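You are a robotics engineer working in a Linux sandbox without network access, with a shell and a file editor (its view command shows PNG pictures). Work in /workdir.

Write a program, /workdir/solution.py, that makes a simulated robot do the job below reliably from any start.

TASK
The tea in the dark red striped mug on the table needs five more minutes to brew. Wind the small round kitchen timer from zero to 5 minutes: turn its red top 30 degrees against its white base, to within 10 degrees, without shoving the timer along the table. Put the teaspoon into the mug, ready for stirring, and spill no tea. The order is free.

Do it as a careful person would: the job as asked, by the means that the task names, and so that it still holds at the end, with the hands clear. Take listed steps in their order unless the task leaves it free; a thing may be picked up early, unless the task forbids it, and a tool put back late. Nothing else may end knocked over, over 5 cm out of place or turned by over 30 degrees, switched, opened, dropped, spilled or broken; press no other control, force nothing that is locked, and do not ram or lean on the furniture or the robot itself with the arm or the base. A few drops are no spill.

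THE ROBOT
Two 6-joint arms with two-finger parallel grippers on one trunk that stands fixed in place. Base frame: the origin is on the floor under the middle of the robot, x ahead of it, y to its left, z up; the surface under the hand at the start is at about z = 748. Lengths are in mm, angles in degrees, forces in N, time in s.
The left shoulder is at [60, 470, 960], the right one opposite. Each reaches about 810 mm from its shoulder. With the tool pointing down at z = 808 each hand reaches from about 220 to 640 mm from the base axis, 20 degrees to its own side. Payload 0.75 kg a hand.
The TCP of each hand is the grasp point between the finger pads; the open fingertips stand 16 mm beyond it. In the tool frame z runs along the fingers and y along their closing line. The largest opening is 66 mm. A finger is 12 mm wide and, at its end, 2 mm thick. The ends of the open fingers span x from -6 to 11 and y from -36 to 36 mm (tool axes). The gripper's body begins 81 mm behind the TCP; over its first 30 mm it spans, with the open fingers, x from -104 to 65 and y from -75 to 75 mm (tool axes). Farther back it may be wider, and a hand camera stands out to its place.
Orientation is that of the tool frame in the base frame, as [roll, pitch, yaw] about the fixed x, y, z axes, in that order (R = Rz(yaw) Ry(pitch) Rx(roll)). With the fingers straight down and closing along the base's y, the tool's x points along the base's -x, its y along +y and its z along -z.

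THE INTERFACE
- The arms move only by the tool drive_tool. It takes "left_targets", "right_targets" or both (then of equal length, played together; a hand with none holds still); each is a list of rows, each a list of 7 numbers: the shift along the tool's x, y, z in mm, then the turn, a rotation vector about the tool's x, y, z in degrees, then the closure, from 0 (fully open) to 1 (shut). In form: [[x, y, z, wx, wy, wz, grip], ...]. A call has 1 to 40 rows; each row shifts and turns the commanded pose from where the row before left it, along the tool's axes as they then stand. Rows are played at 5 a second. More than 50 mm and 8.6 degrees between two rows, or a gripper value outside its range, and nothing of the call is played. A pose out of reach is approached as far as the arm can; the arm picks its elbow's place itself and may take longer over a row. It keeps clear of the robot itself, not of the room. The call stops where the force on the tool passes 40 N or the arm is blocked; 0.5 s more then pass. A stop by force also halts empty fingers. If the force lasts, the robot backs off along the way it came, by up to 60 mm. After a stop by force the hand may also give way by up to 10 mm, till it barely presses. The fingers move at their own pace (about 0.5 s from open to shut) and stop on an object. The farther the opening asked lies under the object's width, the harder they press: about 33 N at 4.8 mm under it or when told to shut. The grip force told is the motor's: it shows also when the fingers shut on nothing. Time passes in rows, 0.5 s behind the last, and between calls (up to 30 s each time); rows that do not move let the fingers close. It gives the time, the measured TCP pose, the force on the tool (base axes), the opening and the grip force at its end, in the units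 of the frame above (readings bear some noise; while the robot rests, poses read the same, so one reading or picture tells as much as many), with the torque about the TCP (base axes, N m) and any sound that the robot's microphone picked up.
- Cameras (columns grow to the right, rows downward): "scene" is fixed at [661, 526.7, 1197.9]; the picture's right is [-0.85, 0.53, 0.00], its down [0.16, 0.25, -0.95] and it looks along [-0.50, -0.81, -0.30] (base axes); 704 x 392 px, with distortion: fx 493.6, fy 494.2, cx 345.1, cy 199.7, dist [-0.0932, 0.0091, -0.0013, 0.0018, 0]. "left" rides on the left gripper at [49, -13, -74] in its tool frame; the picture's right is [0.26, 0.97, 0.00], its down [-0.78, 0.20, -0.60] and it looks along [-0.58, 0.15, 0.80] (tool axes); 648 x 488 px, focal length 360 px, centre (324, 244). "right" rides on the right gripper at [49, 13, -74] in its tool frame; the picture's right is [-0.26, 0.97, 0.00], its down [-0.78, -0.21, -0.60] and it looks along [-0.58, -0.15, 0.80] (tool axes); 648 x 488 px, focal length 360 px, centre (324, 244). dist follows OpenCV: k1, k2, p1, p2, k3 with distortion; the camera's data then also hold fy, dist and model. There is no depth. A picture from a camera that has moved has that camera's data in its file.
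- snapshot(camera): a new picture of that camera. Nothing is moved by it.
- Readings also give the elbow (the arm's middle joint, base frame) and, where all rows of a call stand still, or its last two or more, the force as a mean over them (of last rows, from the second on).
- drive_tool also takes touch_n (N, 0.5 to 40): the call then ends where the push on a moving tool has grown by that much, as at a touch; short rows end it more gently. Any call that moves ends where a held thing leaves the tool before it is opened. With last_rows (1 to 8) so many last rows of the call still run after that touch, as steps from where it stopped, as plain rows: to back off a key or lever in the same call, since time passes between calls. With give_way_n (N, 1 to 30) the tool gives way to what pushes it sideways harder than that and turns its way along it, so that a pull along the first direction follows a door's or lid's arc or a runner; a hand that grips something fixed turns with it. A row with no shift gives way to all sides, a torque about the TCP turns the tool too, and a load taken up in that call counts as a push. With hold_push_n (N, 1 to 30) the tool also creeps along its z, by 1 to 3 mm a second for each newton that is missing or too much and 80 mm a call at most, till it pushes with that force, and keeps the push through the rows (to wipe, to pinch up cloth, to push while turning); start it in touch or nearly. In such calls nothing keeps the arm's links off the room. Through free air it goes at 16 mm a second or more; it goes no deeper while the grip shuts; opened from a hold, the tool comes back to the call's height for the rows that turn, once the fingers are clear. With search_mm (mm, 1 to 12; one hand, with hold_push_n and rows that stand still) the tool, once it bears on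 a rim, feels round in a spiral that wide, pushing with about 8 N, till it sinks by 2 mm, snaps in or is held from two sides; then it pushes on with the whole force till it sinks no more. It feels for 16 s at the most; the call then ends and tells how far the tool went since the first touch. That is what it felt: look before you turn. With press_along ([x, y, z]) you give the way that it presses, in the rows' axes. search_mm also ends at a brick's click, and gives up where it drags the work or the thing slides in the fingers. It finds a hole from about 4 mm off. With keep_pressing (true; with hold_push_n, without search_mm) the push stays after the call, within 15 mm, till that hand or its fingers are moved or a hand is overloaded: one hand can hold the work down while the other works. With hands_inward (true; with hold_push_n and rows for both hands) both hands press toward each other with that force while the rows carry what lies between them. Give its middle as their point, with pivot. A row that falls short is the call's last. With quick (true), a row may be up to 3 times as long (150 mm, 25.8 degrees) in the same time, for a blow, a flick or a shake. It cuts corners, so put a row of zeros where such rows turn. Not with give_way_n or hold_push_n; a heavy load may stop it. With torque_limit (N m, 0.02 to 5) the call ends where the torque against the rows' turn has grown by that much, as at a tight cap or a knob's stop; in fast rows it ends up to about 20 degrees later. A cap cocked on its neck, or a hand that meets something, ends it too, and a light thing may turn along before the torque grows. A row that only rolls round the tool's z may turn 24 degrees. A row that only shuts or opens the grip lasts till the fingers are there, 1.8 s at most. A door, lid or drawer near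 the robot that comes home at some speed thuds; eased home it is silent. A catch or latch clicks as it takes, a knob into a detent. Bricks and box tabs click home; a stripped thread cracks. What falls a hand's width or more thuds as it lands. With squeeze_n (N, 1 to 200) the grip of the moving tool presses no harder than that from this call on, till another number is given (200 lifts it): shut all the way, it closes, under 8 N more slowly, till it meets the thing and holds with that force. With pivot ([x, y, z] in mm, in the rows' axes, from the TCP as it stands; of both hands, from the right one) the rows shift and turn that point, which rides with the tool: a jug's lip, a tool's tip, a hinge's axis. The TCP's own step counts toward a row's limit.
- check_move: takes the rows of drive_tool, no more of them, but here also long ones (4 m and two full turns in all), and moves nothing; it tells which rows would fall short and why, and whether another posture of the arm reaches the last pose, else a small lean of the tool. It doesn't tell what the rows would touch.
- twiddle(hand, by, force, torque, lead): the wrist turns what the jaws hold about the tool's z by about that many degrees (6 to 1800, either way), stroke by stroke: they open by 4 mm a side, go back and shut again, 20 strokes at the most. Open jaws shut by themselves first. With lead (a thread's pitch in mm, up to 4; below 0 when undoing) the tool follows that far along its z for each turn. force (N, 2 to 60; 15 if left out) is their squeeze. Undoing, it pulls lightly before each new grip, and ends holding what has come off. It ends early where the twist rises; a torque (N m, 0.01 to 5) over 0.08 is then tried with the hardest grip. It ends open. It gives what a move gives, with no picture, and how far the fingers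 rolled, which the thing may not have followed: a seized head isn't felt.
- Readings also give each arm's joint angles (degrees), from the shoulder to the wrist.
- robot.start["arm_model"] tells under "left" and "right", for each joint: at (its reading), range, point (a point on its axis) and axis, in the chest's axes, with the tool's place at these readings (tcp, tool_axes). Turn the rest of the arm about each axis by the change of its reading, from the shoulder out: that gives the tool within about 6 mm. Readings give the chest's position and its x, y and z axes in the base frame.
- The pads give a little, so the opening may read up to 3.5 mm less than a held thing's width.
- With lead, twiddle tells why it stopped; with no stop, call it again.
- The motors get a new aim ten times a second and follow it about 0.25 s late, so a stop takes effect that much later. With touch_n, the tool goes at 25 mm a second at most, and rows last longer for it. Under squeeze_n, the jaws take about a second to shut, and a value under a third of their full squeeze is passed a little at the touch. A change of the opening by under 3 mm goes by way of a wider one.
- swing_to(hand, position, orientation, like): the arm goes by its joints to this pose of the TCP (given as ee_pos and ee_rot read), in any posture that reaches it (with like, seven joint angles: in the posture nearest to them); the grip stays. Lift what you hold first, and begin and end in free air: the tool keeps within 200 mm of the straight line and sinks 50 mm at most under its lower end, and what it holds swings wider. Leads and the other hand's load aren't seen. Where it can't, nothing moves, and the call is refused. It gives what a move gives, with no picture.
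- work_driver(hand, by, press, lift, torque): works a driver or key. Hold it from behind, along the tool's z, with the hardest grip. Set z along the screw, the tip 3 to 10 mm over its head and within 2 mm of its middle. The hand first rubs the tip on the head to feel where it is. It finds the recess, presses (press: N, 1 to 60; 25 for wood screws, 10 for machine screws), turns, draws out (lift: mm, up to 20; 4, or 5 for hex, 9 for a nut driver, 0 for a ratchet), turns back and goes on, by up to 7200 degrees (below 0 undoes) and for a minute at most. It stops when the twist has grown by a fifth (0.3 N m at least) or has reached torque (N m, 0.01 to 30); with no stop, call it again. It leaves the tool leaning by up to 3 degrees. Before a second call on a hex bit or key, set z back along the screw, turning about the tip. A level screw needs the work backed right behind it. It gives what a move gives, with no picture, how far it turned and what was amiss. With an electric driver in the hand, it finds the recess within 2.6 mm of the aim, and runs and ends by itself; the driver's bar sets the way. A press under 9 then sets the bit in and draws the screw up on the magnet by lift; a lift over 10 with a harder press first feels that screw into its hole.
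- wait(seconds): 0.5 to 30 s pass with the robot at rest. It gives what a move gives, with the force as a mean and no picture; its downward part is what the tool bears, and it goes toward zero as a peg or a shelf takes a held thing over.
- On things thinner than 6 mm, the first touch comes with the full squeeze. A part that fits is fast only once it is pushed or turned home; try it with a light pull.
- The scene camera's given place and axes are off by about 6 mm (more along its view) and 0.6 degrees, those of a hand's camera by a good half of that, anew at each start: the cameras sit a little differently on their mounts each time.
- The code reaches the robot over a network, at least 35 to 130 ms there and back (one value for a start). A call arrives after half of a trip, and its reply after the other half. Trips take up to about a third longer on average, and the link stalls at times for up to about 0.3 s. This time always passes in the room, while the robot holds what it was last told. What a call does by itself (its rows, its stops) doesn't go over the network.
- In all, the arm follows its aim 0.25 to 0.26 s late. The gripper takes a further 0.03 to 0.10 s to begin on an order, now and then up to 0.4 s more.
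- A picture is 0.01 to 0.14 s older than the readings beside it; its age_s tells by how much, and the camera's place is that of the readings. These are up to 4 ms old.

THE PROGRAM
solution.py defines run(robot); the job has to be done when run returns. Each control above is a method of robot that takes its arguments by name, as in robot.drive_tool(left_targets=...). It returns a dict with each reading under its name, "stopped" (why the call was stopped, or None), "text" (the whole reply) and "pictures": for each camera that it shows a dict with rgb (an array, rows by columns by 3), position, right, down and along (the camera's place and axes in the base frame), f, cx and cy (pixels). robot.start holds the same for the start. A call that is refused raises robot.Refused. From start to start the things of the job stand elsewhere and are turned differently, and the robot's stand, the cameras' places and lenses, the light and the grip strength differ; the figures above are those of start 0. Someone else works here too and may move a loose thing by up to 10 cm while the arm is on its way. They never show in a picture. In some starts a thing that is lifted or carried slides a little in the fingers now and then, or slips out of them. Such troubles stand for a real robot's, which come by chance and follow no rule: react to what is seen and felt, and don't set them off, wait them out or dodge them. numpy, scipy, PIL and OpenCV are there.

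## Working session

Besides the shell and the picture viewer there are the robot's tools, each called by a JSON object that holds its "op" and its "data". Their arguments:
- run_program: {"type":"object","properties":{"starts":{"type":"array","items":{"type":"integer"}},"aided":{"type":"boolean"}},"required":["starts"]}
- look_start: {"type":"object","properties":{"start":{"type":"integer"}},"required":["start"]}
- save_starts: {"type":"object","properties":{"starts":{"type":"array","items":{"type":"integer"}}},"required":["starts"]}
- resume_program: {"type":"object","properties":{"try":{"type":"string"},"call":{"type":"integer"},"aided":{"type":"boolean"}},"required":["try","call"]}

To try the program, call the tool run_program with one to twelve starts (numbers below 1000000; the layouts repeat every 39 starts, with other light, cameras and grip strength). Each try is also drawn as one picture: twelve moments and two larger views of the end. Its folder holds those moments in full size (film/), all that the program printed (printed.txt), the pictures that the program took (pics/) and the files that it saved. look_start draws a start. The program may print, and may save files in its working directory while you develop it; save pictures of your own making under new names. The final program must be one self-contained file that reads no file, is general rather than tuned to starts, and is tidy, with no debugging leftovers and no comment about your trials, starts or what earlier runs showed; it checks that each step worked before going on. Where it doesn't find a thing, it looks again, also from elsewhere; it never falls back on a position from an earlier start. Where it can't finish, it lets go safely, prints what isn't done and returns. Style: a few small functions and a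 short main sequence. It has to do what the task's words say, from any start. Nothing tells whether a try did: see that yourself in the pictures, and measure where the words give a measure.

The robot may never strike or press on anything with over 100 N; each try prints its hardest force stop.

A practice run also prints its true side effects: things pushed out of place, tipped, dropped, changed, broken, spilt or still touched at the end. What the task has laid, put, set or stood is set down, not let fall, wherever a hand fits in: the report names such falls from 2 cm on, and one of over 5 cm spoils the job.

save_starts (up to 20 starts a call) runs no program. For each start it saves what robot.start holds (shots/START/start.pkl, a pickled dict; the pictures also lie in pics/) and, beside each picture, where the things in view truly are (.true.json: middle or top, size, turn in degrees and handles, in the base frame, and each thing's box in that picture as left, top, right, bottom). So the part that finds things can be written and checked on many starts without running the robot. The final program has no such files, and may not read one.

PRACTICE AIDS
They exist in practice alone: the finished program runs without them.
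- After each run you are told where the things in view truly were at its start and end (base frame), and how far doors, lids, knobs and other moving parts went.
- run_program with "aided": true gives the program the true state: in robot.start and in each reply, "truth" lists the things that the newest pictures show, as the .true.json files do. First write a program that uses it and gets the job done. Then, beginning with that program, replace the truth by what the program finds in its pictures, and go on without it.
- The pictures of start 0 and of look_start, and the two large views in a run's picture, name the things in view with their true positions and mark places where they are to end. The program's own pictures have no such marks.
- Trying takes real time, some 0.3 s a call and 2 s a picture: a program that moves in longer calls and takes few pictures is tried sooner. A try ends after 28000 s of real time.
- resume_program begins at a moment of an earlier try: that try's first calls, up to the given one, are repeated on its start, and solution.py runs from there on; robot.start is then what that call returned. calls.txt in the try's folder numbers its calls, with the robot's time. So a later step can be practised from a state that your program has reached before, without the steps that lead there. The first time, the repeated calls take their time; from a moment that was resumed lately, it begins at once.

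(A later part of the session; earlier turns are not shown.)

```bash
cd /workdir/src; ls -la; cat build.sh; wc -l *.py; cat a_arm.py
```

```text
total 144
drwxr-xr-x 2 agent agent  4096 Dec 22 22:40 .
drwxr-xr-x 8 agent agent  4096 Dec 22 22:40 ..
-rw-r--r-- 1 agent agent  3509 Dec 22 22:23 a2_shapes.py
-rw-r--r-- 1 agent agent 13177 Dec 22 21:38 a_arm.py
-rw-r--r-- 1 agent agent  7906 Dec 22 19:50 b_view.py
-rwxr-xr-x 1 agent agent   274 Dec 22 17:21 build.sh
-rw-r--r-- 1 agent agent 20259 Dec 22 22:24 c_task.py
-rw-r--r-- 1 agent agent   327 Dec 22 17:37 ed.py
-rw-r--r-- 1 agent agent  1260 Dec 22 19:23 faults.py
-rw-r--r-- 1 agent agent   876 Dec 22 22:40 faults2.py
-rw-r--r-- 1 agent agent 44851 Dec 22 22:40 final.py
-rw-r--r-- 1 agent agent  2834 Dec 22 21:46 tail.py
-rw-r--r-- 1 agent agent   281 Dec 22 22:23 trace.py
-rw-r--r-- 1 agent agent   844 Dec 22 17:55 x_elbow.py
-rw-r--r-- 1 agent agent  5796 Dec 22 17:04 x_spoon.py
-rw-r--r-- 1 agent agent  1335 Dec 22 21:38 x_strain.py
-rw-r--r-- 1 agent agent  1648 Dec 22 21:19 x_strain2.py
#!/bin/bash
cd /workdir/src; cat a_arm.py a2_shapes.py b_view.py c_task.py > final.py
if [ "$1" = final ]; then cp final.py ../solution.py; else cat final.py trace.py tail.py > ../solution.py; fi
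python3 -m py_compile ../solution.py && wc -l final.py; rm -rf ../__pycache__
    55 a2_shapes.py
   271 a_arm.py
   151 b_view.py
   429 c_task.py
     7 ed.py
    28 faults.py
    22 faults2.py
   906 final.py
    63 tail.py
     1 trace.py
    18 x_elbow.py
    92 x_spoon.py
    25 x_strain.py
    32 x_strain2.py
  2100 total
"""Put the teaspoon into the mug of tea, then wind the kitchen timer to five minutes.

Each arm first calibrates its joints from its own pictures and then works in its own frame.
Lengths are in mm, angles in degrees. The pose of a thing is (x, y, z of the table, yaw).
"""
import itertools
from collections import namedtuple

import cv2
import numpy as np
from scipy.optimize import least_squares
from scipy.spatial.transform import Rotation

UP = np.array([0.0, 0.0, 1.0])
OPEN = 66.0
JOINTS = [0, 1, 3, 4, 5, 6]
STIFFNESS = np.array([43, 265, 227, 78, 37, 10.4])  # N m / rad
# How far a joint's command has to lead it, against friction and weight, as its angle rises or falls.
LEADS = np.array([[0.11, -0.3, 0.0, 0.1, 0.15, 0.15], [-0.11, -2.4, -0.7, -0.1, -0.2, -0.15]])
# With the elbow straighter than this, and the wrist farther out, the joints' friction can read as an overload.
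EASY_ELBOW, EASY_REACH = 50.0, 570.0
WRIST = 200.0  # from the wrist's middle to the TCP
# Expected size of the errors: six joint offsets, the camera's turn and its shift on the mount.
ERROR_SCALE = np.array([0.01, 0.5, 0.5, 3, 3, 3, 0.3, 0.3, 0.3, 2.5, 2.5, 2.5])
# Places (x, y, z, heading, tilt) from which the left hand surveys the table; mirrored for the right.
SURVEY = [(300, 300, 1060, 0, -15), (300, 120, 1030, -10, -20), (400, 120, 1010, 40, 0),
          (430, 220, 1010, 70, -10), (360, 180, 1010, -30, 15), (330, 420, 1010, -45, 5),
          (450, 300, 1020, -90, -10), (460, 300, 1010, -20, -15)]
SEARCH = [(330, 380, 1040, -20, -10), (520, 380, 1030, -10, 5), (480, 200, 1030, -30, 5),
          (300, 200, 1040, -50, -10), (260, 20, 1030, -65, 0), (400, 70, 1020, -50, 15)]


class Trouble(Exception):
    """A step did not work."""


def turn(vector):
    return Rotation.from_rotvec(vector, degrees=True).as_matrix()


def turn_vector(matrix):
    return Rotation.from_matrix(matrix).as_rotvec(degrees=True)


def toward(heading):
    return turn(UP * heading)[:, 0]


def bearing(vector):
    return np.degrees(np.arctan2(vector[1], vector[0]))


def wrap(angle, period=360):
    return (angle + period / 2) % period - period / 2


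def apart(a, b):
    """Distance along the table."""
    return np.linalg.norm(a[..., :2] - b[..., :2], axis=-1)


def attitude(heading, tilt=0, cant=0):
    """Tool axes: fingers down, -x toward heading, fingers tilted that way and canted sideways."""
    return turn([0, 0, heading]) @ turn([cant, 0, 0]) @ turn([0, 180 - tilt, 0])


def camera_axes(picture):
    return Rotation.from_matrix(np.transpose([picture[k] for k in ("right", "down", "along")])).as_matrix()


class Arm:
    """One arm: its kinematics, their errors, and moves that allow for the joints' friction."""

    def __init__(self, robot, side):
        self.robot, self.side, self.sign = robot, side, 1 if side == "left" else -1
        model, chest = robot.start["arm_model"][side], np.array(robot.start["chest position"])
        self.at, self.axes, self.limits, points = (
            np.array(model[key])[JOINTS] for key in ("at", "axis", "range", "point"))
        self.points, self.tcp = points + chest, model["tcp"] + chest
        self.tool = Rotation.from_matrix(np.transpose(model["tool_axes"])).as_matrix()
        self.shoulder, self.table = self.points[1], 750.0
        self.leads, self.errors, self.grip = LEADS.copy(), np.zeros(12), 0.0
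        self.aim = self.picked_at = None
        self.read(robot.start)
        picture, (place, axes) = robot.start["pictures"][side], self.pose()
        self.mount = axes.T @ (picture["position"] - place), axes.T @ camera_axes(picture)

    def forward(self, joints):
        """The TCP's place, its axes and its Jacobian."""
        rotation, shift, axes, points = np.eye(3), np.zeros(3), [], []
        for axis, point, step in zip(self.axes, self.points, turn(self.axes * (joints - self.at)[:, None])):
            axes.append(rotation @ axis)
            points.append(rotation @ point + shift)
            shift, rotation = shift + rotation @ (point - step @ point), rotation @ step
        place = rotation @ self.tcp + shift
        return place, rotation @ self.tool, np.hstack([np.radians(np.cross(axes, place - points)), axes]).T

    def inverse(self, place, axes, joints):
        """Joint angles near the given ones for a pose, or None."""
        for _ in range(40):
            now, now_axes, jacobian = self.forward(joints)
            miss = np.r_[place - now, turn_vector(axes @ now_axes.T)]
            if abs(miss).max() < 0.01:
                return joints
            step = np.linalg.lstsq(jacobian, miss)[0]
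            joints = joints + step * min(1, 20 / abs(step).max())
        return None

    def posture(self, place, axes, margin=0):
        """Joint readings that truly give a pose, away from limits and a straight wrist, or None."""
        guess = np.array([-self.sign * bearing(place - self.shoulder), 10, 90, 0, 80, 0])
        joints = self.inverse(place, axes, guess)
        if joints is None:
            return None
        if wrap(joints[4]) < 0:
            joints = joints * [1, 1, 1, 1, -1, 1] + [0, 0, 0, 180, 0, 180]
        joints = wrap(joints - self.errors[:6])
        room = [*(joints - self.limits[:, 0] - 1), *(self.limits[:, 1] - joints - 1), joints[2] - 20, joints[4] - 15]
        return joints if min(room) > margin else None

    def stretch(self, place, axes):
        """How far a pose takes the wrist beyond easy reach."""
        return max(0, np.linalg.norm(place - WRIST * axes[:, 2] - self.shoulder) - EASY_REACH)

    def pose(self):
        """The TCP's true place and axes."""
        return self.forward(self.joints + self.errors[:6])[:2]

    def camera(self, joints, errors):
        """The camera's true place and axes."""
        place, axes, _ = self.forward(joints + errors[:6])
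        return place + axes @ (self.mount[0] + errors[9:]), axes @ turn(errors[6:9]) @ self.mount[1]

    def read(self, reply):
        """Take in a reply. The pose is given more finely than the joint angles, so they are refined from it."""
        self.reading = [reply[f"{self.side}_{key}"] for key in ("ee_pos", "ee_rot", "joint angles")]
        place, angles, joints = map(np.array, self.reading)
        finer = self.inverse(place, Rotation.from_euler("xyz", angles, degrees=True).as_matrix(), joints[JOINTS])
        self.joints = joints[JOINTS] if finer is None else finer
        self.width = reply[f"{self.side}_width"]

    def anchor(self):
        """Make the commanded pose known, by commanding the one that is read."""
        if self.aim is None:
            (place, angles, joints), self.aim = self.reading, self.joints
            self.read(self.robot.swing_to(hand=self.side, position=place, orientation=angles, like=joints))

    def drive(self, steps, **options):
        """Send tool steps. The commanded pose counts as unknown afterwards."""
        self.aim = None
        rows = [np.r_[step, self.grip].tolist() for step in steps]
        reply = self.robot.drive_tool(**{f"{self.side}_targets": rows}, **options)
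        self.read(reply)
        cut_short = reply["stopped"] or next((key for key in reply if "out of reach" in key), None)
        if cut_short:
            raise Trouble(cut_short)

    def steps(self, start, end):
        """Tool steps from one set of joint angles to another, each short enough for a row."""
        (place, axes, _), (goal, goal_axes, _) = self.forward(start), self.forward(end)
        shift, twist = axes.T @ (goal - place), turn_vector(axes.T @ goal_axes)
        if np.linalg.norm(shift) < 48 and np.linalg.norm(twist) < 8.3:
            return [np.r_[shift, twist]]
        return self.steps(start, (start + end) / 2) + self.steps((start + end) / 2, end)

    def command(self, aims, **options):
        """Send joint aims."""
        steps = [step for start, end in zip([self.aim, *aims], aims) for step in self.steps(start, end)]
        for first in range(0, len(steps), 40):
            self.drive(steps[first:first + 40], **options)
        self.aim = aims[-1]

    def track(self, path, free, rest):
        """Command a path of joint angles; in free air, learn how far the commands must lead."""
        self.anchor()
        start, lead, aims = self.joints, self.aim - self.joints, []
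        for joints, step in zip(path, np.diff([start, *path], axis=0)):
            lead = lead + np.clip(np.where(step > 0, *self.leads) - lead, -5 * abs(step), 5 * abs(step))
            lead = np.clip(lead, self.leads[1] - 0.3, self.leads[0] + 0.3)
            aims.append(joints + lead)
        self.command(aims + aims[-1:] * rest)
        for row, sign in enumerate((1, -1)):
            moved = free & (sign * step > 0.05) & (sign * (self.joints - start) > 0.15)
            seen = np.clip(self.aim - self.joints, LEADS[row] - 0.7, LEADS[row] + 0.7)
            self.leads[row] += moved * 0.5 * (seen - self.leads[row])

    def shoulder_first(self, path):
        """The rest of a path, with the shoulder lifted ahead of the elbow, so that their friction does not add up."""
        path = np.vstack([self.joints, self.joints, path[np.linalg.norm(path - self.joints, axis=1).argmin():]])
        bent = next((joints for joints in path if joints[2] > EASY_ELBOW), path[-1])
        lifts = np.maximum(path[:, 1] - bent[1], 0)
        lifts[0] += 2
        path[:, 1] -= lifts
        path[:, 2] = np.maximum(path[:, 2], 25)
        path[:, 4] += np.clip(self.limits[4, 1] - 10 - path[:, 4], 0, lifts)
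        return path

    def follow(self, path, free=True, rest=1):
        """Move along a path of joint angles. A stretched arm goes on after a force stop, unless it nears the table."""
        route, goal = path, self.forward(path[-1] + self.errors[:6])[0]
        for _ in range(6):
            try:
                return self.track(route, free, rest)
            except Trouble as trouble:
                nearing = goal[2] < min(self.pose()[0][2], self.table + 130)
                if nearing or "force" not in str(trouble) or self.joints[2] > EASY_ELBOW:
                    raise
                route = self.shoulder_first(path)
        raise Trouble(f"the {self.side} arm is held up")

    def swing(self, place, axes):
        """Go to a pose by way of the joints, over the things on the table, and let the arm settle."""
        goal = self.posture(place, axes)
        if goal is None:
            raise Trouble("a pose is out of reach")
        poses = [self.forward(joints) for joints in np.linspace(self.joints, goal, 11)]
        rows = max(max(np.linalg.norm(b[0] - a[0]) / 30, np.linalg.norm(turn_vector(a[1].T @ b[1])) / 6)
                   for a, b in zip(poses, poses[1:]))
        self.follow(np.linspace(self.joints, goal, int(10 * rows) + 2)[1:], rest=5)

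    def path(self, poses):
        """Joint readings that lead through poses, from where the arm stands."""
        path = [self.joints + self.errors[:6]]
        for place, axes in poses:
            path.append(self.inverse(place, axes, path[-1]))
            if path[-1] is None:
                raise Trouble("a pose is out of reach")
        return path[1:] - self.errors[:6]

    def line(self, place, axes, step=15, free=True):
        """Go to a pose in a straight line."""
        start, start_axes = self.pose()
        shift, twist = place - start, turn_vector(axes @ start_axes.T)
        parts = np.linspace(0, 1, int(max(np.linalg.norm(shift) / step, np.linalg.norm(twist) / 5)) + 2)[1:]
        self.follow(self.path((start + part * shift, turn(part * twist) @ start_axes) for part in parts), free)

    def rise(self, height):
        """Go up to a height, drawing in toward the shoulder where the reach calls for it."""
        place, axes = self.pose()
        if place[2] < height:
            goals = np.r_[place[:2], height] + np.outer(range(0, 150, 15), toward(bearing(self.shoulder - place)))
            costs = [(self.posture(goal, axes) is None, self.stretch(goal, axes)) for goal in goals]
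            self.line(goals[costs.index(min(costs))], axes)

    def park(self):
        self.swing(np.array([300, self.sign * 470, 1080]), attitude(0))
        self.aim = None

    def jaws(self, width, squeeze=200):
        """Open or shut the fingers to a width."""
        self.anchor()
        self.grip = 1 - width / OPEN
        self.command([self.aim], squeeze_n=squeeze)

    def touch_table(self):
        """Creep down until the hand sinks no more, then ease off the push."""
        for _ in range(8):
            place, axes = self.pose()
            self.drive(np.zeros((6, 6)), hold_push_n=3, press_along=(-UP @ axes).tolist())
            if place[2] - self.pose()[0][2] < 0.7:
                self.anchor()
                return self.command([self.aim + self.leads.mean(0) / 2] * 2)
        raise Trouble("the hand did not meet the table")

    def look(self):
        picture = self.robot.snapshot(camera=self.side)["pictures"][self.side]
        axes = camera_axes(picture) @ self.mount[1].T
        joints = self.inverse(picture["position"] - axes @ self.mount[0], axes, self.joints)
        return View(self, picture, self.joints if joints is None else joints)
```

```bash
cd /workdir/src; cat c_task.py
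```

```text
def tour(arm, stations, aside=0):
    """Take a picture from each station; they are given for the left hand and mirrored for the right."""
    views = []
    for x, y, z, heading, tilt in stations:
        arm.swing(np.array([x, arm.sign * y, z]), attitude(arm.sign * heading + aside, tilt))
        views.append(arm.look())
    return views


def survey(left, right, last_seen):
    """Calibrate both arms, and note where the things are."""
    views = []
    for arm in (left, right):
        views += tour(arm, SURVEY)
        calibrate(arm, views[-len(SURVEY):])
        arm.park()
    for thing in (SPOON, MUG, TIMER):
        last_seen[thing.name] = pick_out(views, thing)


def look_at(arm, thing, pose, aside):
    """Take a picture of a thing from above, clear of the fingers, as steeply as the reach allows."""
    target = pose[:3] + UP * thing.height + thing.middle * toward(pose[3])
    on_tool = arm.mount[0] + (320 - thing.height) * np.array([-0.3, 0.05 * arm.sign, 0.95])
    for tilt in range(-15, 60, 5):
        axes = attitude(bearing(target - arm.shoulder) + aside, tilt)
        place = target - axes @ on_tool
        place[2] = max(place[2], CLEAR)
        if not arm.stretch(place, axes) and arm.posture(place, axes, margin=10) is not None:
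            arm.swing(place, axes)
            return arm.look()
    return None


def find(arm, thing, last_seen):
    """A fresh, centred view of a thing and its pose. If it is not where it was last seen, the table is searched."""
    for stations, aside in ((None, 0), (SEARCH, 0), (SEARCH, 45), (SEARCH, -45)):
        pose = pick_out(tour(arm, stations, aside), thing) if stations else last_seen[thing.name]
        for _ in range(3):
            view = None if pose is None else look_at(arm, thing, pose, aside)
            if view is None:
                break
            expected, pose = pose, pick_out([view], thing)
            if pose is not None and apart(pose, expected) < 35:
                last_seen[thing.name] = pose
                return view, pose
    raise Trouble(f"the {thing.name} was not found")


def mug_pose(view):
    """The mug's pose in a view of it; the yaw points along its handle."""
    place = spot(view, MUG)[1][:3]
    poses = np.array([[*place, yaw] for yaw in range(0, 360, 4)])
    return poses[likeness(view, MUG_HANDLE, poses).argmax()]


def obstacles(mug, timer):
    """Upright cylinders (x, y, radius, top) for the mug, its handle, the robot's stand and the timer."""
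    posts = [(*(mug[:3] + out * toward(mug[3]))[:2], radius, mug[2] + top)
             for out, radius, top in ((0, 41, 95), (48, 14, 87), (64, 14, 87))]
    return np.array(posts + [(-9830, 0, 10000, 835)] + ([] if timer is None else [(*timer[:2], 45, mug[2] + 60)]))


def clearance(place, axes, posts):
    """The gap between the nearly shut hand and the obstacles."""
    points = (HAND @ axes.T + place)[:, None]
    return np.maximum(apart(points, posts) - posts[:, 2], points[..., 2] - posts[:, 3]).min()


def over_handle(spoon, pinch, height):
    """The tool's pose with the fingertips at a height over the spoon's handle, the bowl toward its +x."""
    at, twist, tilt, cant = pinch
    axes = attitude(spoon[3] + 180 + twist, tilt, cant)
    return spoon[:3] + at * toward(spoon[3]) + UP * height - axes @ PINCH, axes


def plan_pinch(arm, spoon, posts):
    """The most upright pinch (place along the spoon, twist, tilt, cant); near the handle's end, if possible."""
    def cost(pinch):
        gap = clearance(*over_handle(spoon, pinch, 0), posts)
        crowding = 2 * max(0, 12 - gap) + 10 * max(0, 4 - gap)
        strain = 0.8 * arm.stretch(*over_handle(spoon, pinch, HOVER))
        return abs(np.subtract(pinch, [GRIP_AT, 0, -4, 0])) @ [0.8, 2, 1, 2] + crowding + strain

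    at_end = itertools.product([GRIP_AT], (0, -12, 12), range(-16, 9, 4), range(-8, 9, 4))
    at_neck = itertools.product([NECK], (0, -12, 12), range(-24, 37, 6), range(-18, 19, 6))
    for pinch in sorted([*at_end, *at_neck], key=cost):
        if all(arm.posture(*over_handle(spoon, pinch, height), margin=5) is not None for height in (-5, HOVER)):
            return pinch
    raise Trouble("the teaspoon is out of reach")


def follow_spoon(arm, spoon):
    """The spoon's pose, corrected by a close look at its handle."""
    score, pose = fit(arm.look(), SPOON_HANDLE, np.r_[spoon[:2], arm.table, spoon[3]], [2, 2, 0, 0.5])
    if score < 0.3:
        raise Trouble("the teaspoon is no longer under the hand")
    along = toward(pose[3])
    return pose - np.r_[along * ((pose - spoon)[:3] @ along), 0]


def holds_spoon(arm):
    """Whether the fingers stand as far apart as the spoon's handle is wide."""
    return arm.picked_at is not None and 2 < arm.width < 13


def pinch_spoon(arm, spoon, pinch):
    """Come down on the table astride the handle, shut the fingers and lift a little. Gives the pose it lay in."""
    arm.swing(*over_handle(spoon, pinch, HOVER))
    arm.jaws(AJAR)
    for height in (90, 50, 28, 14):
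        arm.line(*over_handle(spoon, pinch, height), step=10)
        spoon = follow_spoon(arm, spoon)
    arm.touch_table()
    place, axes = arm.pose()
    level = (place + axes @ PINCH)[2] - abs(axes[2, :2]) @ [5, AJAR / 2]
    if abs(level - arm.table) > 10:
        raise Trouble("the fingertips did not come down on the table")
    arm.table = level
    spoon = follow_spoon(arm, spoon)
    arm.jaws(15)
    arm.touch_table()
    arm.picked_at = place, axes = arm.pose()
    arm.jaws(0)
    if not holds_spoon(arm):
        raise Trouble("the fingers missed the teaspoon")
    arm.line(place + UP * 15, axes, step=4, free=False)
    return spoon


def shift_spoon(arm, spoon, posts):
    """Lay the pinched spoon down a little way off, in easier reach and clear of things."""
    def cost(shift):
        points = spoon[:3] + shift + np.outer(range(-111, 25, 15), toward(spoon[3]))
        gaps = [clearance(place + part * shift, axes, posts) for part in (0.25, 0.5, 0.75, 1)]
        gaps.append((apart(points[:, None], posts) - posts[:, 2]).min())
        return apart(points[0], HANDY) - np.minimum(gaps, 40).sum() - 20 * min(*gaps, 10)

    place, axes = arm.picked_at
    arm.line(place + min(ring(0, 70), key=cost) + UP * 15, axes, step=7, free=False)
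    arm.touch_table()
    arm.jaws(AJAR)
    withdraw(arm)


def pick_up_spoon(arm, last_seen, posts):
    """Lift the spoon by the end of its handle, shifting it first if need be. Gives its tip in the tool's frame."""
    for _ in range(4):
        spoon = find(arm, SPOON, last_seen)[1]
        pinch = plan_pinch(arm, spoon, posts)
        spoon = pinch_spoon(arm, spoon, pinch)
        if pinch[0] == GRIP_AT:
            place, axes = arm.picked_at
            arm.line(place + UP * HOVER, axes)
            if not holds_spoon(arm):
                raise Trouble("the teaspoon did not come up with the hand")
            return (spoon[:3] + 24 * toward(spoon[3]) + 6 * UP - place) @ axes * [1, 0, 1]
        shift_spoon(arm, spoon, posts)
    raise Trouble("the hand cannot get at the teaspoon's handle")


def over_mug(mug, tip, slant, height):
    """The tool's pose with the leaning spoon's tip at a height on its way to the mug's floor."""
    heading, lean = slant
    axes = attitude(heading, 90 - lean - bearing((tip - HINGE)[::2]))
    back = np.sign(lean) * np.interp(height, [10, 90], [20, 0])
    return mug[:3] + UP * height - back * toward(heading) - axes @ tip, axes


def plan_lean(arm, mug, tip, posts):
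    """The slant (heading, lean toward it) at which the spoon goes in: clear of things, and side-on to the watcher."""
    choices = []
    for heading, way, less in itertools.product(range(-80, 141, 10), (1, -1), (0, 7, 14)):
        slant = heading, way * (LEAN - less)
        low, high = (over_mug(mug, tip, slant, height) for height in (10, 150))
        fingers_down = low[1][2, 2] < -0.07
        postures = [arm.posture(*pose, margin=5) if fingers_down else None for pose in (low, high)]
        if all(joints is not None for joints in postures):
            gap, bend = clearance(*low, posts[1:]), min(joints[4] for joints in postures)
            choices.append((((heading - 50) / 12) ** 2 + 3 * less + 3 * max(0, 25 - gap) + max(0, 40 - bend), slant))
    if not choices:
        raise Trouble("the mug is out of reach")
    return min(choices)[1]


def side_view(arm, pose):
    """Take a picture toward a place from afar, keeping out of the other arm's way."""
    heading, reach = bearing(pose[:3] - arm.shoulder), min(apart(pose, arm.shoulder) - 280, 640)
    arm.swing(np.r_[(arm.shoulder + reach * toward(heading))[:2], 1020], attitude(heading, 34))
    return arm.look()


def sight_mug(watcher, hand, last_seen):
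    """The mug's rough pose, the watcher's side view of it, and the hand's view of it after that."""
    near = find(hand, MUG, last_seen)[1]
    side = side_view(watcher, near)
    watcher.park()
    return near, side, find(hand, MUG, last_seen)[0]


def swivelled_tip(before, now, place, axes, tip):
    """Where the held spoon's tip is if it has swivelled, else None. The spoon is a streak that was not there before."""
    angles, steps = np.arange(-20, 112, 2), np.arange(14, 104, 3)[:, None]
    ways = turn(np.outer(angles, [0, -1, 0]))[:, :, 0]
    lines = place + (HINGE + ways[:, None] * steps) @ axes.T
    across = np.cross(ways @ axes.T, place - now.place)[:, None]
    across /= np.linalg.norm(across, axis=2, keepdims=True)
    scores, half_width = 0, np.interp(steps, [60, 80], [7, 15])
    for shift in range(-5, 6):
        rows = (lines + (shift + side * half_width) * across for side in (0, -1, 1))
        on, *beside = (np.log((now.sample(now.rgb, at) + 20.0) / (before.sample(before.rgb, at) + 20.0)) for at in rows)
        contrast = abs(on - beside).max(3).min(0) - 0.8 * abs(beside[0] - beside[1]).max(2)
        scores = np.maximum(scores, ramp(contrast, 0.02, 0.15).mean(1))
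    seen = int(np.median(np.flatnonzero(scores >= 0.9 * scores.max())))
    expected = np.argmax(ways @ (tip - HINGE))
    if scores[seen] > max(0.4, scores[expected] / 0.7) and abs(angles[seen] - angles[expected]) > 12:
        return HINGE + ways[seen] * np.linalg.norm(tip - HINGE)
    return None


def aim_spoon(watcher, hand, last_seen, sighting, tip):
    """Bring the spoon's tip over the mug, till the watcher sees that neither has moved. Gives mug, tip and slant."""
    for _ in range(5):
        near, before, view = sighting
        mug, (score, seen) = mug_pose(view), spot(before, MUG)
        slant = plan_lean(hand, mug, tip, obstacles(mug, last_seen[TIMER.name]))
        hand.swing(*over_mug(mug, tip, slant, 150))
        hand.line(*over_mug(mug, tip, slant, 115))
        now, (place, axes) = side_view(watcher, near), hand.pose()
        score_now, seen_now = fit(now, MUG_RIM, seen, [3, 3, 0, 0])
        mug_stayed = score_now > score / 2 and apart(seen_now, seen) < 5
        new_tip = swivelled_tip(before, now, place + (seen - mug)[:3], axes, tip)
        if mug_stayed and new_tip is None:
            return mug, tip, slant
        watcher.park()
        hand.rise(CLEAR + 20)
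        tip = tip if new_tip is None else new_tip
        sighting = sighting if mug_stayed else sight_mug(watcher, hand, last_seen)
    raise Trouble("the teaspoon does not stay over the mug")


def stand_spoon(arm, mug, tip, slant):
    """Lower the spoon from over the mug to its floor, let go and back off."""
    if not holds_spoon(arm):
        raise Trouble("the teaspoon slipped out of the fingers")
    for height, step in ((90, 8), (25, 8), (11, 4)):
        arm.line(*over_mug(mug, tip, slant, height), step=step, free=False)
    arm.jaws(AJAR)
    place, axes = arm.pose()
    arm.line(place - 30 * axes[:, 2] + 15 * UP, axes, step=6, free=False)


def spoon_in_mug(view):
    """Whether a handle crosses the mug's rim: a streak that differs from what lies on both sides of it."""
    mug, steps = mug_pose(view)[:3], np.linspace(-50, 22, 20)
    ways = [(at, at + skew) for at in range(0, 360, 4) for skew in range(-24, 25, 12)]
    lines = np.array([mug + 36 * toward(at) + 95 * UP + np.outer(steps, 0.5 * toward(way) + 0.87 * UP)
                      for at, way in ways])
    aside = np.array([[8 * toward(way + 90)] for _, way in ways])
    on, *beside = (np.log(view.sample(view.rgb, lines + side * aside) + 10.0) for side in (0, -1, 1))
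    contrast = abs(on - beside).max(3).min(0) * view.sample(view.maps["not red"], lines)
    return np.percentile(contrast, 40, axis=1).max() > 0.2


def put_spoon_in_mug(watcher, hand, last_seen):
    """One hand carries the spoon into the mug, while the other watches from the side."""
    if last_seen[SPOON.name] is None and spoon_in_mug(find(hand, MUG, last_seen)[0]):
        return
    sighting = sight_mug(watcher, hand, last_seen)
    tip = pick_up_spoon(hand, last_seen, obstacles(mug_pose(sighting[-1]), last_seen[TIMER.name]))
    last_seen[SPOON.name] = None
    stand_spoon(hand, *aim_spoon(watcher, hand, last_seen, sighting, tip))
    withdraw(watcher, hand)
    if not spoon_in_mug(find(hand, MUG, last_seen)[0]):
        raise Trouble("the teaspoon is not seen in the mug")


def lay_back(arm):
    """Bring the held spoon down on the table where it was picked up."""
    place, axes = arm.picked_at
    arm.rise(CLEAR + 20)
    arm.swing(place + UP * HOVER, axes)
    arm.line(place + UP * 12, axes, step=8)
    arm.touch_table()


def withdraw(*arms):
    """Let go safely, and take the hands up and away from the table."""
    for arm in arms:
        arm.read(arm.robot.wait(seconds=0.5))
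        arm.aim = None
        if holds_spoon(arm):
            lay_back(arm)
        if arm.grip == 1:
            arm.jaws(AJAR if arm.width < AJAR - 5 else OPEN)
        arm.rise(arm.table + HOVER)
        arm.rise(CLEAR)
        arm.grip = 0.0
        arm.park()


def outline_timer(view, timer):
    """The timer's exact pose, from the outline of its red top."""
    red, green = view.rgb[..., 0].astype(float), view.rgb[..., 1]
    mask = cv2.morphologyEx(((red / 2 > green) & (red > 70)).astype(np.uint8), cv2.MORPH_OPEN, np.ones((3, 3)))
    edge = np.argwhere(mask > cv2.erode(mask, cv2.getStructuringElement(cv2.MORPH_CROSS, (3, 3))))[:, ::-1]
    rays = view.rays(edge) @ view.axes.T

    def misses(place, rays):
        return np.min([apart(view.place + rays * (place[2] + height - view.place[2]) / rays[:, 2:], place) - radius
                       for radius, height in DOME], 0)

    if likeness(view, TIMER_TOP, timer[None])[0] > 0.4:
        rays = rays[abs(misses(timer, rays)) < 5]
        result = least_squares(misses, timer[:3], loss="cauchy", f_scale=0.4, args=(rays,))
        if (abs(result.fun) < 0.7).sum() > 120 and abs(result.x[2] - timer[2]) < 12:
            return np.r_[result.x, 0]
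    raise Trouble("the timer is no longer under the hand")


def over_timer(timer, heading, tilt, height):
    """The tool's pose with the pads at a height over their place on the timer's top."""
    axes = attitude(heading, tilt)
    return timer[:3] + UP * (46.5 + height) - axes @ PADS, axes


def read_scale(arm, timer, heading, tilt):
    """Look at the timer from the side. Gives its pose, the bearing of a number and that of the pointer, or None."""
    place, axes = over_timer(timer, heading, max(tilt, 20), 55)
    arm.line(place - 45 * toward(heading), axes)
    view = arm.look()
    timer = outline_timer(view, fit(view, TIMER_TOP, timer, [4, 4, 0, 0])[1])
    bearings = bearing(view.place - timer[:3]) + np.arange(-64, 64, 0.5)
    wall = np.array([timer[:3] + 31 * toward(angle) for angle in bearings])
    shades = view.sample(view.rgb[..., 0], np.array([wall + UP * z for z in np.arange(44, 48, 0.5)])).mean(0)
    paper = cv2.morphologyEx(shades[None], cv2.MORPH_CLOSE, np.ones((1, 45)))[0]
    ink = np.maximum(0.9 - shades / paper, 0)
    numbers = ink @ np.exp(6j * np.radians(bearings))
    if abs(numbers) < 0.4 * ink.sum() + 0.5:
        raise Trouble("the timer's scale cannot be read")
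    mark = view.sample(view.maps["red"], np.array([wall + UP * z for z in range(25, 31)])).mean(0) > 0.6
    pointer = bearings[mark].mean() if mark.sum() > 3 and np.ptp(bearings[mark]) < 12 else None
    return timer, np.angle(numbers, deg=True) / 6, pointer


def grip_top(arm, timer, heading, tilt):
    """Come down over the timer and grip its top. Gives the timer's pose."""
    for height in (50, 35, 25, 18, 11, 5, 0):
        arm.line(*over_timer(timer, heading, tilt, height), step=4 + height / 10)
        if height in (35, 18, 0):
            timer = outline_timer(arm.look(), timer)
    arm.jaws(0, squeeze=25)
    if not 56 < arm.width < 64:
        raise Trouble("the fingers missed the timer's top")
    return timer


def turn_top(arm, timer, angle):
    """Turn the gripped top clockwise, pressing lightly so that the base stays put; let go and lift off."""
    place, axes = arm.pose()
    steps = turn(np.outer(np.linspace(0, -angle, 9), UP))
    aims = arm.aim - arm.joints + arm.path((timer[:3] + step @ (place - timer[:3]), step @ axes) for step in steps)
    press = np.degrees(np.degrees(arm.forward(arm.joints + arm.errors[:6])[2][2]) / 1000 * -PRESS / STIFFNESS)
    first, last = aims[0], aims[-1]
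    arm.command([first + press / 2, first + press, *(aims + press), last + press, last + press / 2, last])
    arm.jaws(OPEN)
    place, axes = arm.pose()
    arm.line(place + UP * 45, axes, step=7, free=False)


def plan_grip(arm, timer):
    """The heading and the tilt at which the hand grips the timer's top: nearly upright, without much stretching."""
    heading, choices = bearing(timer[:3] - arm.shoulder), []
    for tilt in range(0, 31, 3):
        poses = [over_timer(timer, heading + side, tilt, 50) for side in (-16, 16)]
        if all(arm.posture(*pose, margin=5) is not None for pose in poses):
            choices.append((tilt ** 2 / 4 + arm.stretch(*poses[0]), tilt))
    if not choices:
        raise Trouble("the timer is out of reach")
    return heading, min(choices)[1]


def wind_timer(left, right, last_seen, scale):
    """Wind until the scale shows five minutes. scale keeps the reading and a number's bearing from before a turn."""
    timer = last_seen[TIMER.name]
    arm = right if timer is not None and timer[1] < 0 else left
    timer = find(arm, TIMER, last_seen)[1]
    heading, tilt = plan_grip(arm, timer)
    arm.swing(*over_timer(timer - np.r_[45 * toward(heading), 0], heading, max(tilt, 20), 130))
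    for _ in range(4):
        timer, number, pointer = read_scale(arm, timer, heading, tilt)
        if pointer is not None:
            scale["wound"] = wrap(pointer - number - 25, 60) + 25
        elif scale["number"] is not None:
            scale["wound"] = wrap(scale["wound"] + scale["number"] - number - 25, 60) + 25
        scale["number"] = None
        angle = FIVE_MINUTES + RUN_DOWN - scale["wound"]
        if abs(angle) < 5:
            return
        timer = grip_top(arm, timer, heading + angle / 2, tilt)
        scale["number"] = number
        turn_top(arm, timer, angle)
    raise Trouble("the timer does not come to five minutes")


def keep_trying(step, arms, *arguments):
    """Do a step, starting it afresh after any trouble. Tells whether it got done."""
    for attempt in range(6):
        try:
            if attempt:
                withdraw(*arms)
            step(*arms, *arguments)
            return True
        except (Trouble, arms[0].robot.Refused) as trouble:
            print(f"{step.__name__}: {trouble}")
    return False


def run(robot):
    """The timer comes last, because it starts to run down as soon as it is wound."""
    arms, last_seen = (Arm(robot, "left"), Arm(robot, "right")), {}
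    ready = keep_trying(withdraw, arms) and keep_trying(survey, arms, last_seen)
    if not (ready and keep_trying(put_spoon_in_mug, arms, last_seen)):
        print("Not done: the teaspoon is not in the mug.")
    ready = ready and keep_trying(withdraw, arms)
    if not (ready and keep_trying(wind_timer, arms, last_seen, {"wound": 0.0, "number": None})):
        print("Not done: the timer is not wound to five minutes.")
    if not keep_trying(withdraw, arms):
        print("Not done: the hands are not clear.")
```

```bash
cd /workdir/src; cat a2_shapes.py b_view.py; cat tail.py trace.py faults2.py ed.py
```

```text
def grid(xs, ys, z):
    return np.stack(np.meshgrid(xs, ys, [z]), -1)[:, :, 0]


def ring(height, *radii):
    return np.array([radius * toward(angle) + height * UP for radius in radii for angle in range(0, 360, 5)])


def spoon_points(start, end, across, margin=0.0):
    """Points along the lying spoon, whose origin is the middle of its bowl, at fractions of its half width."""
    x = np.arange(start, end, 1.5)
    half = np.interp(x, [-111, -108, -99, -66, -31, -24, -14, 0, 11, 20, 24],
                     [1.5, 4, 5.5, 4, 2.3, 3, 10, 13, 11, 6, 1])
    z = np.interp(x, [-111, -33, -16], [1.5, 7, 5])
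    return np.vstack([np.c_[x, part * (half + margin), z] for part in across])


# Sections through a finger: its x range, its thickness and its z in the tool's frame.
FINGER = [((-2.5, 9.5), 3, 16.5), ((-19, 27), 19, -32), ((-28, 33), 60, -48)]
FINGERTIPS = np.array([[8.2, -33.2, 16], [8.2, 33.2, 16]])
AJAR = 28.0
# Points on the hand with its fingers ajar, as rows across it: x, half width and z.
HAND = np.array([[x, part * half, z] for part in np.linspace(-1, 1, 7) for x, half, z in [
    (-2, 17, 16), (9, 17, 16), (-10, 24, -8), (18, 24, -8), (-19, 31, -32), (27, 31, -32), (-22, 39, -60),
    (27, 39, -60), (-20, 75, -81), (20, 75, -81), (52, 30, -62), (65, 30, -72), (-60, 22, -108), (-104, 22, -108)]])
PINCH = np.array([3.5, 0.0, 16.0])  # the point of the tool that pinches the spoon
HINGE = np.array([3.5, 0.0, 11.0])  # the point of the tool about which the held spoon can swivel
PADS = np.array([1.5, 0.0, 9.0])  # the point of the tool that goes on the timer's axis
GRIP_AT, NECK = -88.0, -42.0  # where the spoon is pinched to carry it and to shift it, from the middle of its bowl
HANDY = np.array([380.0, -220.0])  # a place on the table in easy reach of the right hand
HOVER = 135.0  # height of the fingertips over the table at which they pass over the mug
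CLEAR = 985.0  # z of the TCP at which the hand passes over everything
LEAN = 27.0  # of the spoon as it goes into the mug
PRESS = 6.0  # N, on the timer as it is wound
FIVE_MINUTES = 30.0
RUN_DOWN = 2.0  # how far the timer runs back while the hands withdraw
# A shape is a list of colours, each with the points of the thing that should show it.
SPOON_HANDLE = [("steel", spoon_points(-110, -25, (-0.75, 0, 0.75))), ("wood", spoon_points(-111, -25, (-1, 1), 2))]
SPOON_BOWL = [("steel", spoon_points(-23, 24, (-0.85, -0.4, 0.4, 0.85))),
              ("wood", np.vstack([spoon_points(-23, 25, (-1, 1), 2.5), spoon_points(26, 28, np.linspace(-3, 3, 6))]))]
MUG_RIM = [("red", ring(94, 38.3, 39.7)), ("white", ring(94, 33, 35)), ("not red", ring(94, 43.5))]
MUG_HANDLE = [("red", grid(np.arange(46, 68, 2), [-2, 0, 2], 80).reshape(-1, 3))]
TIMER_TOP = [("scarlet", ring(53, 8, 18, 25)), ("red", ring(53, 28)), ("not red", ring(53, 35, 38))]
# Radius and height of the circles that make the outline of the timer's red top.
DOME = [(30.6, 49.5), (28.1, 55.8), (23.9, 58.1), (19.4, 60.0)]

# A thing's round blob is sought first, at its height; then its whole shape, at each yaw.
# Its middle lies that far along its x; least is the likeness from which it counts as found.
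Thing = namedtuple("Thing", "name blob height shape yaws middle least")
SPOON = Thing("teaspoon", [("steel", ring(5, 3, 7, 10)), ("wood", ring(5, 26, 30))], 5,
              SPOON_HANDLE + SPOON_BOWL, range(0, 360, 2), -43, 0.34)
MUG = Thing("mug", MUG_RIM, 94, MUG_RIM, [0], 0, 0.2)
TIMER = Thing("timer", TIMER_TOP, 53, TIMER_TOP, [0], 0, 0.6)


def ramp(values, zero, one):
    return np.clip((values - zero) / (one - zero), 0, 1)


class View:
    """A hand camera's picture, where it was taken from, and maps of how much each pixel shows of a colour."""

    def __init__(self, arm, picture, joints):
        self.arm, self.joints, self.width, self.rgb = arm, joints, arm.width, picture["rgb"]
        self.focal, self.centre = picture["f"], np.array([picture["cx"], picture["cy"]]) - 0.5
        self.develop()

    def develop(self):
        """Work out the camera's pose and the colour maps. Steel is what looks colder than the wood around it."""
        self.place, self.axes = self.arm.camera(self.joints, self.arm.errors)
        seen = self.past_fingers()
        r, g, b = np.moveaxis(cv2.GaussianBlur(self.rgb, (0, 0), 0.7).astype(np.float32) + 4, 2, 0)
        warmth = np.log(r / np.sqrt(g * b))
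        filled = np.where(seen, warmth, np.median(warmth[seen]))
        around = cv2.medianBlur(np.clip(160 * filled, 0, 255).astype(np.uint8), 101) / 160
        steel = ramp(around - warmth, 0.08, 0.16) * (around > 0.21)
        red = ramp((r - g) / (r + g) - 0.8 * np.maximum(g - b, 0) / (g + b), 0.05, 0.17)
        scarlet = red * ramp(r / g, 1.7, 2.2) * ramp(r / np.median(r[seen]), 0.5, 0.75)
        white = ramp(abs(r - b) / (r + b), 0.32, 0.24) * ramp(g, 45, 65) * (1 - red)
        wood = (1 - steel) * (1 - red) * ramp(warmth, 0.14, 0.28)
        maps = {"seen": 1, "steel": steel, "wood": wood, "red": red, "not red": 1 - red,
                "scarlet": scarlet, "white": white}
        self.maps = {name: (seen * values).astype(np.float32) for name, values in maps.items()}

    def past_fingers(self):
        """The pixels that the hand's own fingers do not cover."""
        seen = np.ones(self.rgb.shape[:2], np.uint8)
        for side in (-1, 1):
            corners = [[x, side * (self.width / 2 + y), z]
                       for xs, thick, z in FINGER for x in xs for y in (-0.6, thick)]
            outline = self.pixels(np.array(corners), self.on_tool(self.arm.errors))
            cv2.fillConvexPoly(seen, cv2.convexHull(outline.astype(np.int32)), 0)
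        return seen > 0

    def on_tool(self, errors):
        """The camera's place and axes in the tool's frame."""
        return self.arm.mount[0] + errors[9:], turn(errors[6:9]) @ self.arm.mount[1]

    def pixels(self, points, camera=None):
        place, axes = camera or (self.place, self.axes)
        local = (points - place) @ axes
        return np.clip(local[..., :2] / np.maximum(local[..., 2:], 1e-3) * self.focal + self.centre, -9999, 9999)

    def rays(self, pixels):
        return np.c_[(pixels - self.centre) / self.focal, np.ones(len(pixels))]

    def sample(self, image, points, camera=None):
        """An image's values where it shows the given points of the room."""
        return cv2.remap(image, self.pixels(points, camera).astype(np.float32), None, cv2.INTER_LINEAR)


def matched_rays(views):
    """Features seen in two views: the views' numbers, and the rays in each camera's own axes."""
    sift, found, pairs = cv2.SIFT_create(1500, contrastThreshold=0.012), [], []
    for view in views:
        points, marks = sift.detectAndCompute(cv2.cvtColor(view.rgb, cv2.COLOR_RGB2GRAY), None)
        found.append((view.rays([point.pt for point in points]), np.sqrt(marks / marks.sum(1)[:, None])))
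    for (i, (rays_i, marks_i)), (j, (rays_j, marks_j)) in itertools.combinations(enumerate(found), 2):
        for best, second in cv2.BFMatcher().knnMatch(marks_i, marks_j, k=2):
            a, b = rays_i[best.queryIdx], rays_j[best.trainIdx]
            if best.distance < 0.75 * second.distance and np.linalg.norm(a - b) > 0.01:
                pairs.append((i, j, a, b))
    return map(np.array, zip(*pairs))


def fingertip_pixels(views):
    """Where the front corners of the open fingertips lie: they are what stays dark in all pictures."""
    view, still = views[0], np.sort([view.rgb[..., 0] for view in views], 0)[-2]
    corners = []
    for side in (-1, 1):
        patch = grid(np.arange(-14, 26, 0.1), side * np.arange(16, 52, 0.1), FINGERTIPS[0, 2])
        shades = view.sample(still, patch, view.arm.mount)
        blobs = cv2.connectedComponents(cv2.threshold(shades, 0, 1, cv2.THRESH_BINARY_INV | cv2.THRESH_OTSU)[1])[1]
        finger = patch[blobs == np.bincount(blobs[blobs > 0]).argmax()]
        corners.append(finger[np.argmax(finger @ [1, -side, 0])])
    return view.pixels(np.array(corners), view.arm.mount)


def calibrate(arm, views):
    """Find the arm's errors that make matched rays meet and put the fingertips where they are seen."""
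    (i, j, rays_i, rays_j), tips = matched_rays(views), fingertip_pixels(views)

    def ray_misses(errors):
        places, axes = map(np.array, zip(*[arm.camera(view.joints, errors) for view in views]))
        a, b = np.einsum("nij,nj->ni", axes[i], rays_i), np.einsum("nij,nj->ni", axes[j], rays_j)
        across_a, across_b = np.cross(places[j] - places[i], a), np.cross(places[j] - places[i], b)
        return views[0].focal * (across_a * b).sum(1) / np.sqrt((across_a ** 2 + across_b ** 2).sum(1))

    def misses(errors, weights):
        tip_misses = views[0].pixels(FINGERTIPS, views[0].on_tool(errors)) - tips
        return np.r_[weights * ray_misses(errors), 3 * tip_misses.ravel(), errors / ERROR_SCALE]

    errors = np.zeros(12)
    for scale in (20, 10, 5, 2, 1, 0.7, 0.5, 0.5):
        weights = 1 / scale / (1 + (ray_misses(errors) / (2 * scale)) ** 2)
        errors = least_squares(misses, errors, x_scale=ERROR_SCALE, max_nfev=3, args=(weights,)).x
    if (abs(ray_misses(errors)) < 1).sum() < 60:
        raise Trouble(f"the {arm.side} arm could not be calibrated")
    arm.errors = errors
    for view in views:
        view.develop()


def likeness(view, shape, poses):
    """From 0 to 1, how well a view shows a shape at each pose."""
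    result, turned = 1, turn(poses[:, 3:] * UP).transpose(0, 2, 1)
    for colour, points in shape:
        world = points @ turned + poses[:, None, :3]
        shown, seen = (view.sample(view.maps[name], world).mean(1) for name in (colour, "seen"))
        result = result * shown / np.maximum(seen, 0.7)
    return result


def fit(view, shape, pose, spread):
    """The likeness and the pose, near the given one, at which a view shows a shape best."""
    random = np.random.default_rng(0)
    poses = pose + random.normal(size=(300, 4)) * spread
    for _ in range(7):
        scores = likeness(view, shape, poses)
        best = poses[np.argsort(-scores)[:20]]
        poses = random.multivariate_normal(best.mean(0), 1.5 * np.cov(best.T), 120)
    return scores.max(), best.mean(0)


def spot(view, thing):
    """The likeness and the pose of what looks most like the thing anywhere on the table."""
    places, scores = grid(np.arange(170, 690, 2.0), np.arange(-540, 420, 2.0), view.arm.table), 1
    for colour, points in thing.blob:
        kernel = np.histogram2d(points[:, 1], points[:, 0], [np.arange(-45, 46, 2)] * 2)[0] / len(points)
        scores = scores * cv2.filter2D(view.sample(view.maps[colour], places + UP * thing.height), -1, kernel)
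    peaks = np.where(scores == cv2.dilate(scores, np.ones((9, 9))), scores, 0)
    found = []
    for place in places.reshape(-1, 3)[np.argsort(-peaks.ravel())[:7]]:
        poses = np.array([[*place, yaw] for yaw in thing.yaws])
        found.append(fit(view, thing.shape, poses[likeness(view, thing.shape, poses).argmax()], [3, 3, 0, 2]))
    return max(found, key=lambda hit: hit[0])


def pick_out(views, thing):
    """The pose of the thing on which the views agree best, or None."""
    scores, poses = map(np.array, zip(*[spot(view, thing) for view in views]))
    scores[scores < thing.least] = 0
    support = (apart(poses[:, None], poses) < 30) @ scores ** 2 * scores
    return poses[support.argmax()] if support.any() else None



# ---- development harness ----
import pickle as _pk, time as _tm, traceback as _tb, functools as _ft
np.set_printoptions(precision=1,suppress=True,linewidth=220)
_V=[];_ARMS={};_CUR={};_STACK=[];_TR=[]
def say(*a):
    with open('log.txt','a') as f: print(*a,file=f)
def _short(x):
    if isinstance(x,np.ndarray): return str(x) if x.size<=6 else 'A'
    if isinstance(x,(float,np.floating)): return f'{x:.2f}'
    if isinstance(x,(list,tuple)): return '('+','.join(map(_short,x))+')' if len(x)<5 else f'[{len(x)}]'
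    if isinstance(x,Arm): return x.side[0]
    if isinstance(x,View): return f'v{x.n}'
    if isinstance(x,dict): return x.get('name','{}')
    if hasattr(x,'name'): return x.name
    return str(x)[:30]
class _Proxy:
    def __init__(s,r): s._r=r; s.n=0
    def __getattr__(s,k):
        f=getattr(s._r,k)
        if k in('start','Refused'): return f
        def g(**kw):
            r=f(**kw); s.n+=1
            _CUR.update({k:v for k,v in r.items() if k not in('pictures','text')}); _CUR['n']=s.n
            _TR.append((s.n,k,'>'.join(_STACK),{k:v for k,v in r.items() if k not in('pictures','text')}))
            x={q:r[q] for q in r if q not in s._r.start and 'allow' not in q and 'mean' not in q and 'stop' not in q}
            if r.get('stopped') or (x and k!='snapshot'): say('   !!',s.n,k,r.get('stopped'),x)
            return r
        return g
def truth(): return {t['name']:t for t in _CUR.get('truth') or []}
_look=Arm.look
def _look2(s):
    v=_look(s); v.n=len(_V); v.tag='>'.join(_STACK); _ARMS[s.side]=s
    _V.append(dict(side=s.side,joints=v.joints,width=v.width,png=cv2.imencode('.png',v.rgb)[1],f=v.focal,cx=v.centre[0]+.5,cy=v.centre[1]+.5,tag=v.tag,truth=truth(),call=_CUR['n'],clock=_CUR.get('clock'))); return v
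Arm.look=_look2
def _trace(name):
    f=globals()[name]
    def g(*a,**k):
        _STACK.append(name)
        try: r=f(*a,**k)
        except Exception as e:
            say(' '*len(_STACK)+name,'RAISED',repr(e)); raise
        finally: _STACK.pop()
        say(' '*(len(_STACK)+1)+name,*map(_short,a),'->',_short(r),f"#{_CUR.get('n')} v{len(_V)-1} t{_CUR.get('clock')}"); return r
    g.__name__=name; globals()[name]=g
for _n in TRACE:
    if _n in globals(): _trace(_n)
_run=run
def run(robot):
    try: _run(_Proxy(robot))
    except Exception: say(_tb.format_exc()); print(_tb.format_exc()[-400:])
    finally: _pk.dump((robot.start,_V,{h:a.errors for h,a in _ARMS.items()},_TR),open('log.pkl','wb'))
_fit=fit
def fit(v,shape,*a):
    r=_fit(v,shape,*a)
    if _STACK[-1:]==['follow_spoon']: say('      score %.2f'%r[0])
    if shape is MUG_RIM and a[1][3]==0: say('      stay %.2f'%r[0],r[1],'d=%.1f'%apart(r[1],a[0]))
    return r
_spot=spot
def spot(v,t):
    r=_spot(v,t)
    if _STACK[-1:]!=['pick_out']: say('      spot',v.n,t.name,'%.2f'%r[0],r[1])
    return r
TRACE=['pick_out','find','mug_pose','plan_pinch','follow_spoon','pick_up_spoon','pinch_spoon','shift_spoon','plan_lean','side_view','sight_mug','stand_spoon','swivelled_tip','lay_back','outline_timer','read_scale','turn_top','grip_top','plan_grip','keep_trying','tour','withdraw']

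_F={}
_FAULTS={(329,-145):-38,(512,-65):-25,(452,-9):25,(356,-196):28,(275,-246):-30,(486,-92):-5}
_run2=run
def run(robot):
    c=[t['centre'][:2] for t in robot.start['truth'] if t['name']=='teaspoon'][0]
    for k,v in _FAULTS.items():
        if np.linalg.norm(np.subtract(k,c))<3: _F['tilt']=v
    _run2(robot)
_aim=aim_spoon
def aim_spoon(watcher,hand,*a):
    if 'tilt' in _F:
        p,R=hand.pose()
        for h in (60,90,0,-30,120):
            pose=np.r_[300,-280,890],attitude(h,_F['tilt'])
            if hand.posture(*pose,margin=3) is not None: break
        hand.swing(*pose); del _F['tilt']
        for s in (3,2,1.4,1):
            hand.jaws(0,squeeze=s); hand.command([hand.aim]*3); t=truth().get('teaspoon'); say('loose',s,t and t['tilt'],hand.width)
            if t and abs(t['tilt']-90)<15: break
        hand.jaws(0)
    return _aim(watcher,hand,*a)
def sub(f,*pairs):
    s=open('/workdir/src/'+f).read()
    for a,b in zip(pairs[::2],pairs[1::2]):
        if isinstance(a,tuple): i=s.index(a[0]); j=s.index(a[1],i+1) if a[1] else len(s); s=s[:i]+b+s[j:]
        else:
            assert s.count(a)==1,(s.count(a),a); s=s.replace(a,b)
    open('/workdir/src/'+f,'w').write(s)
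```

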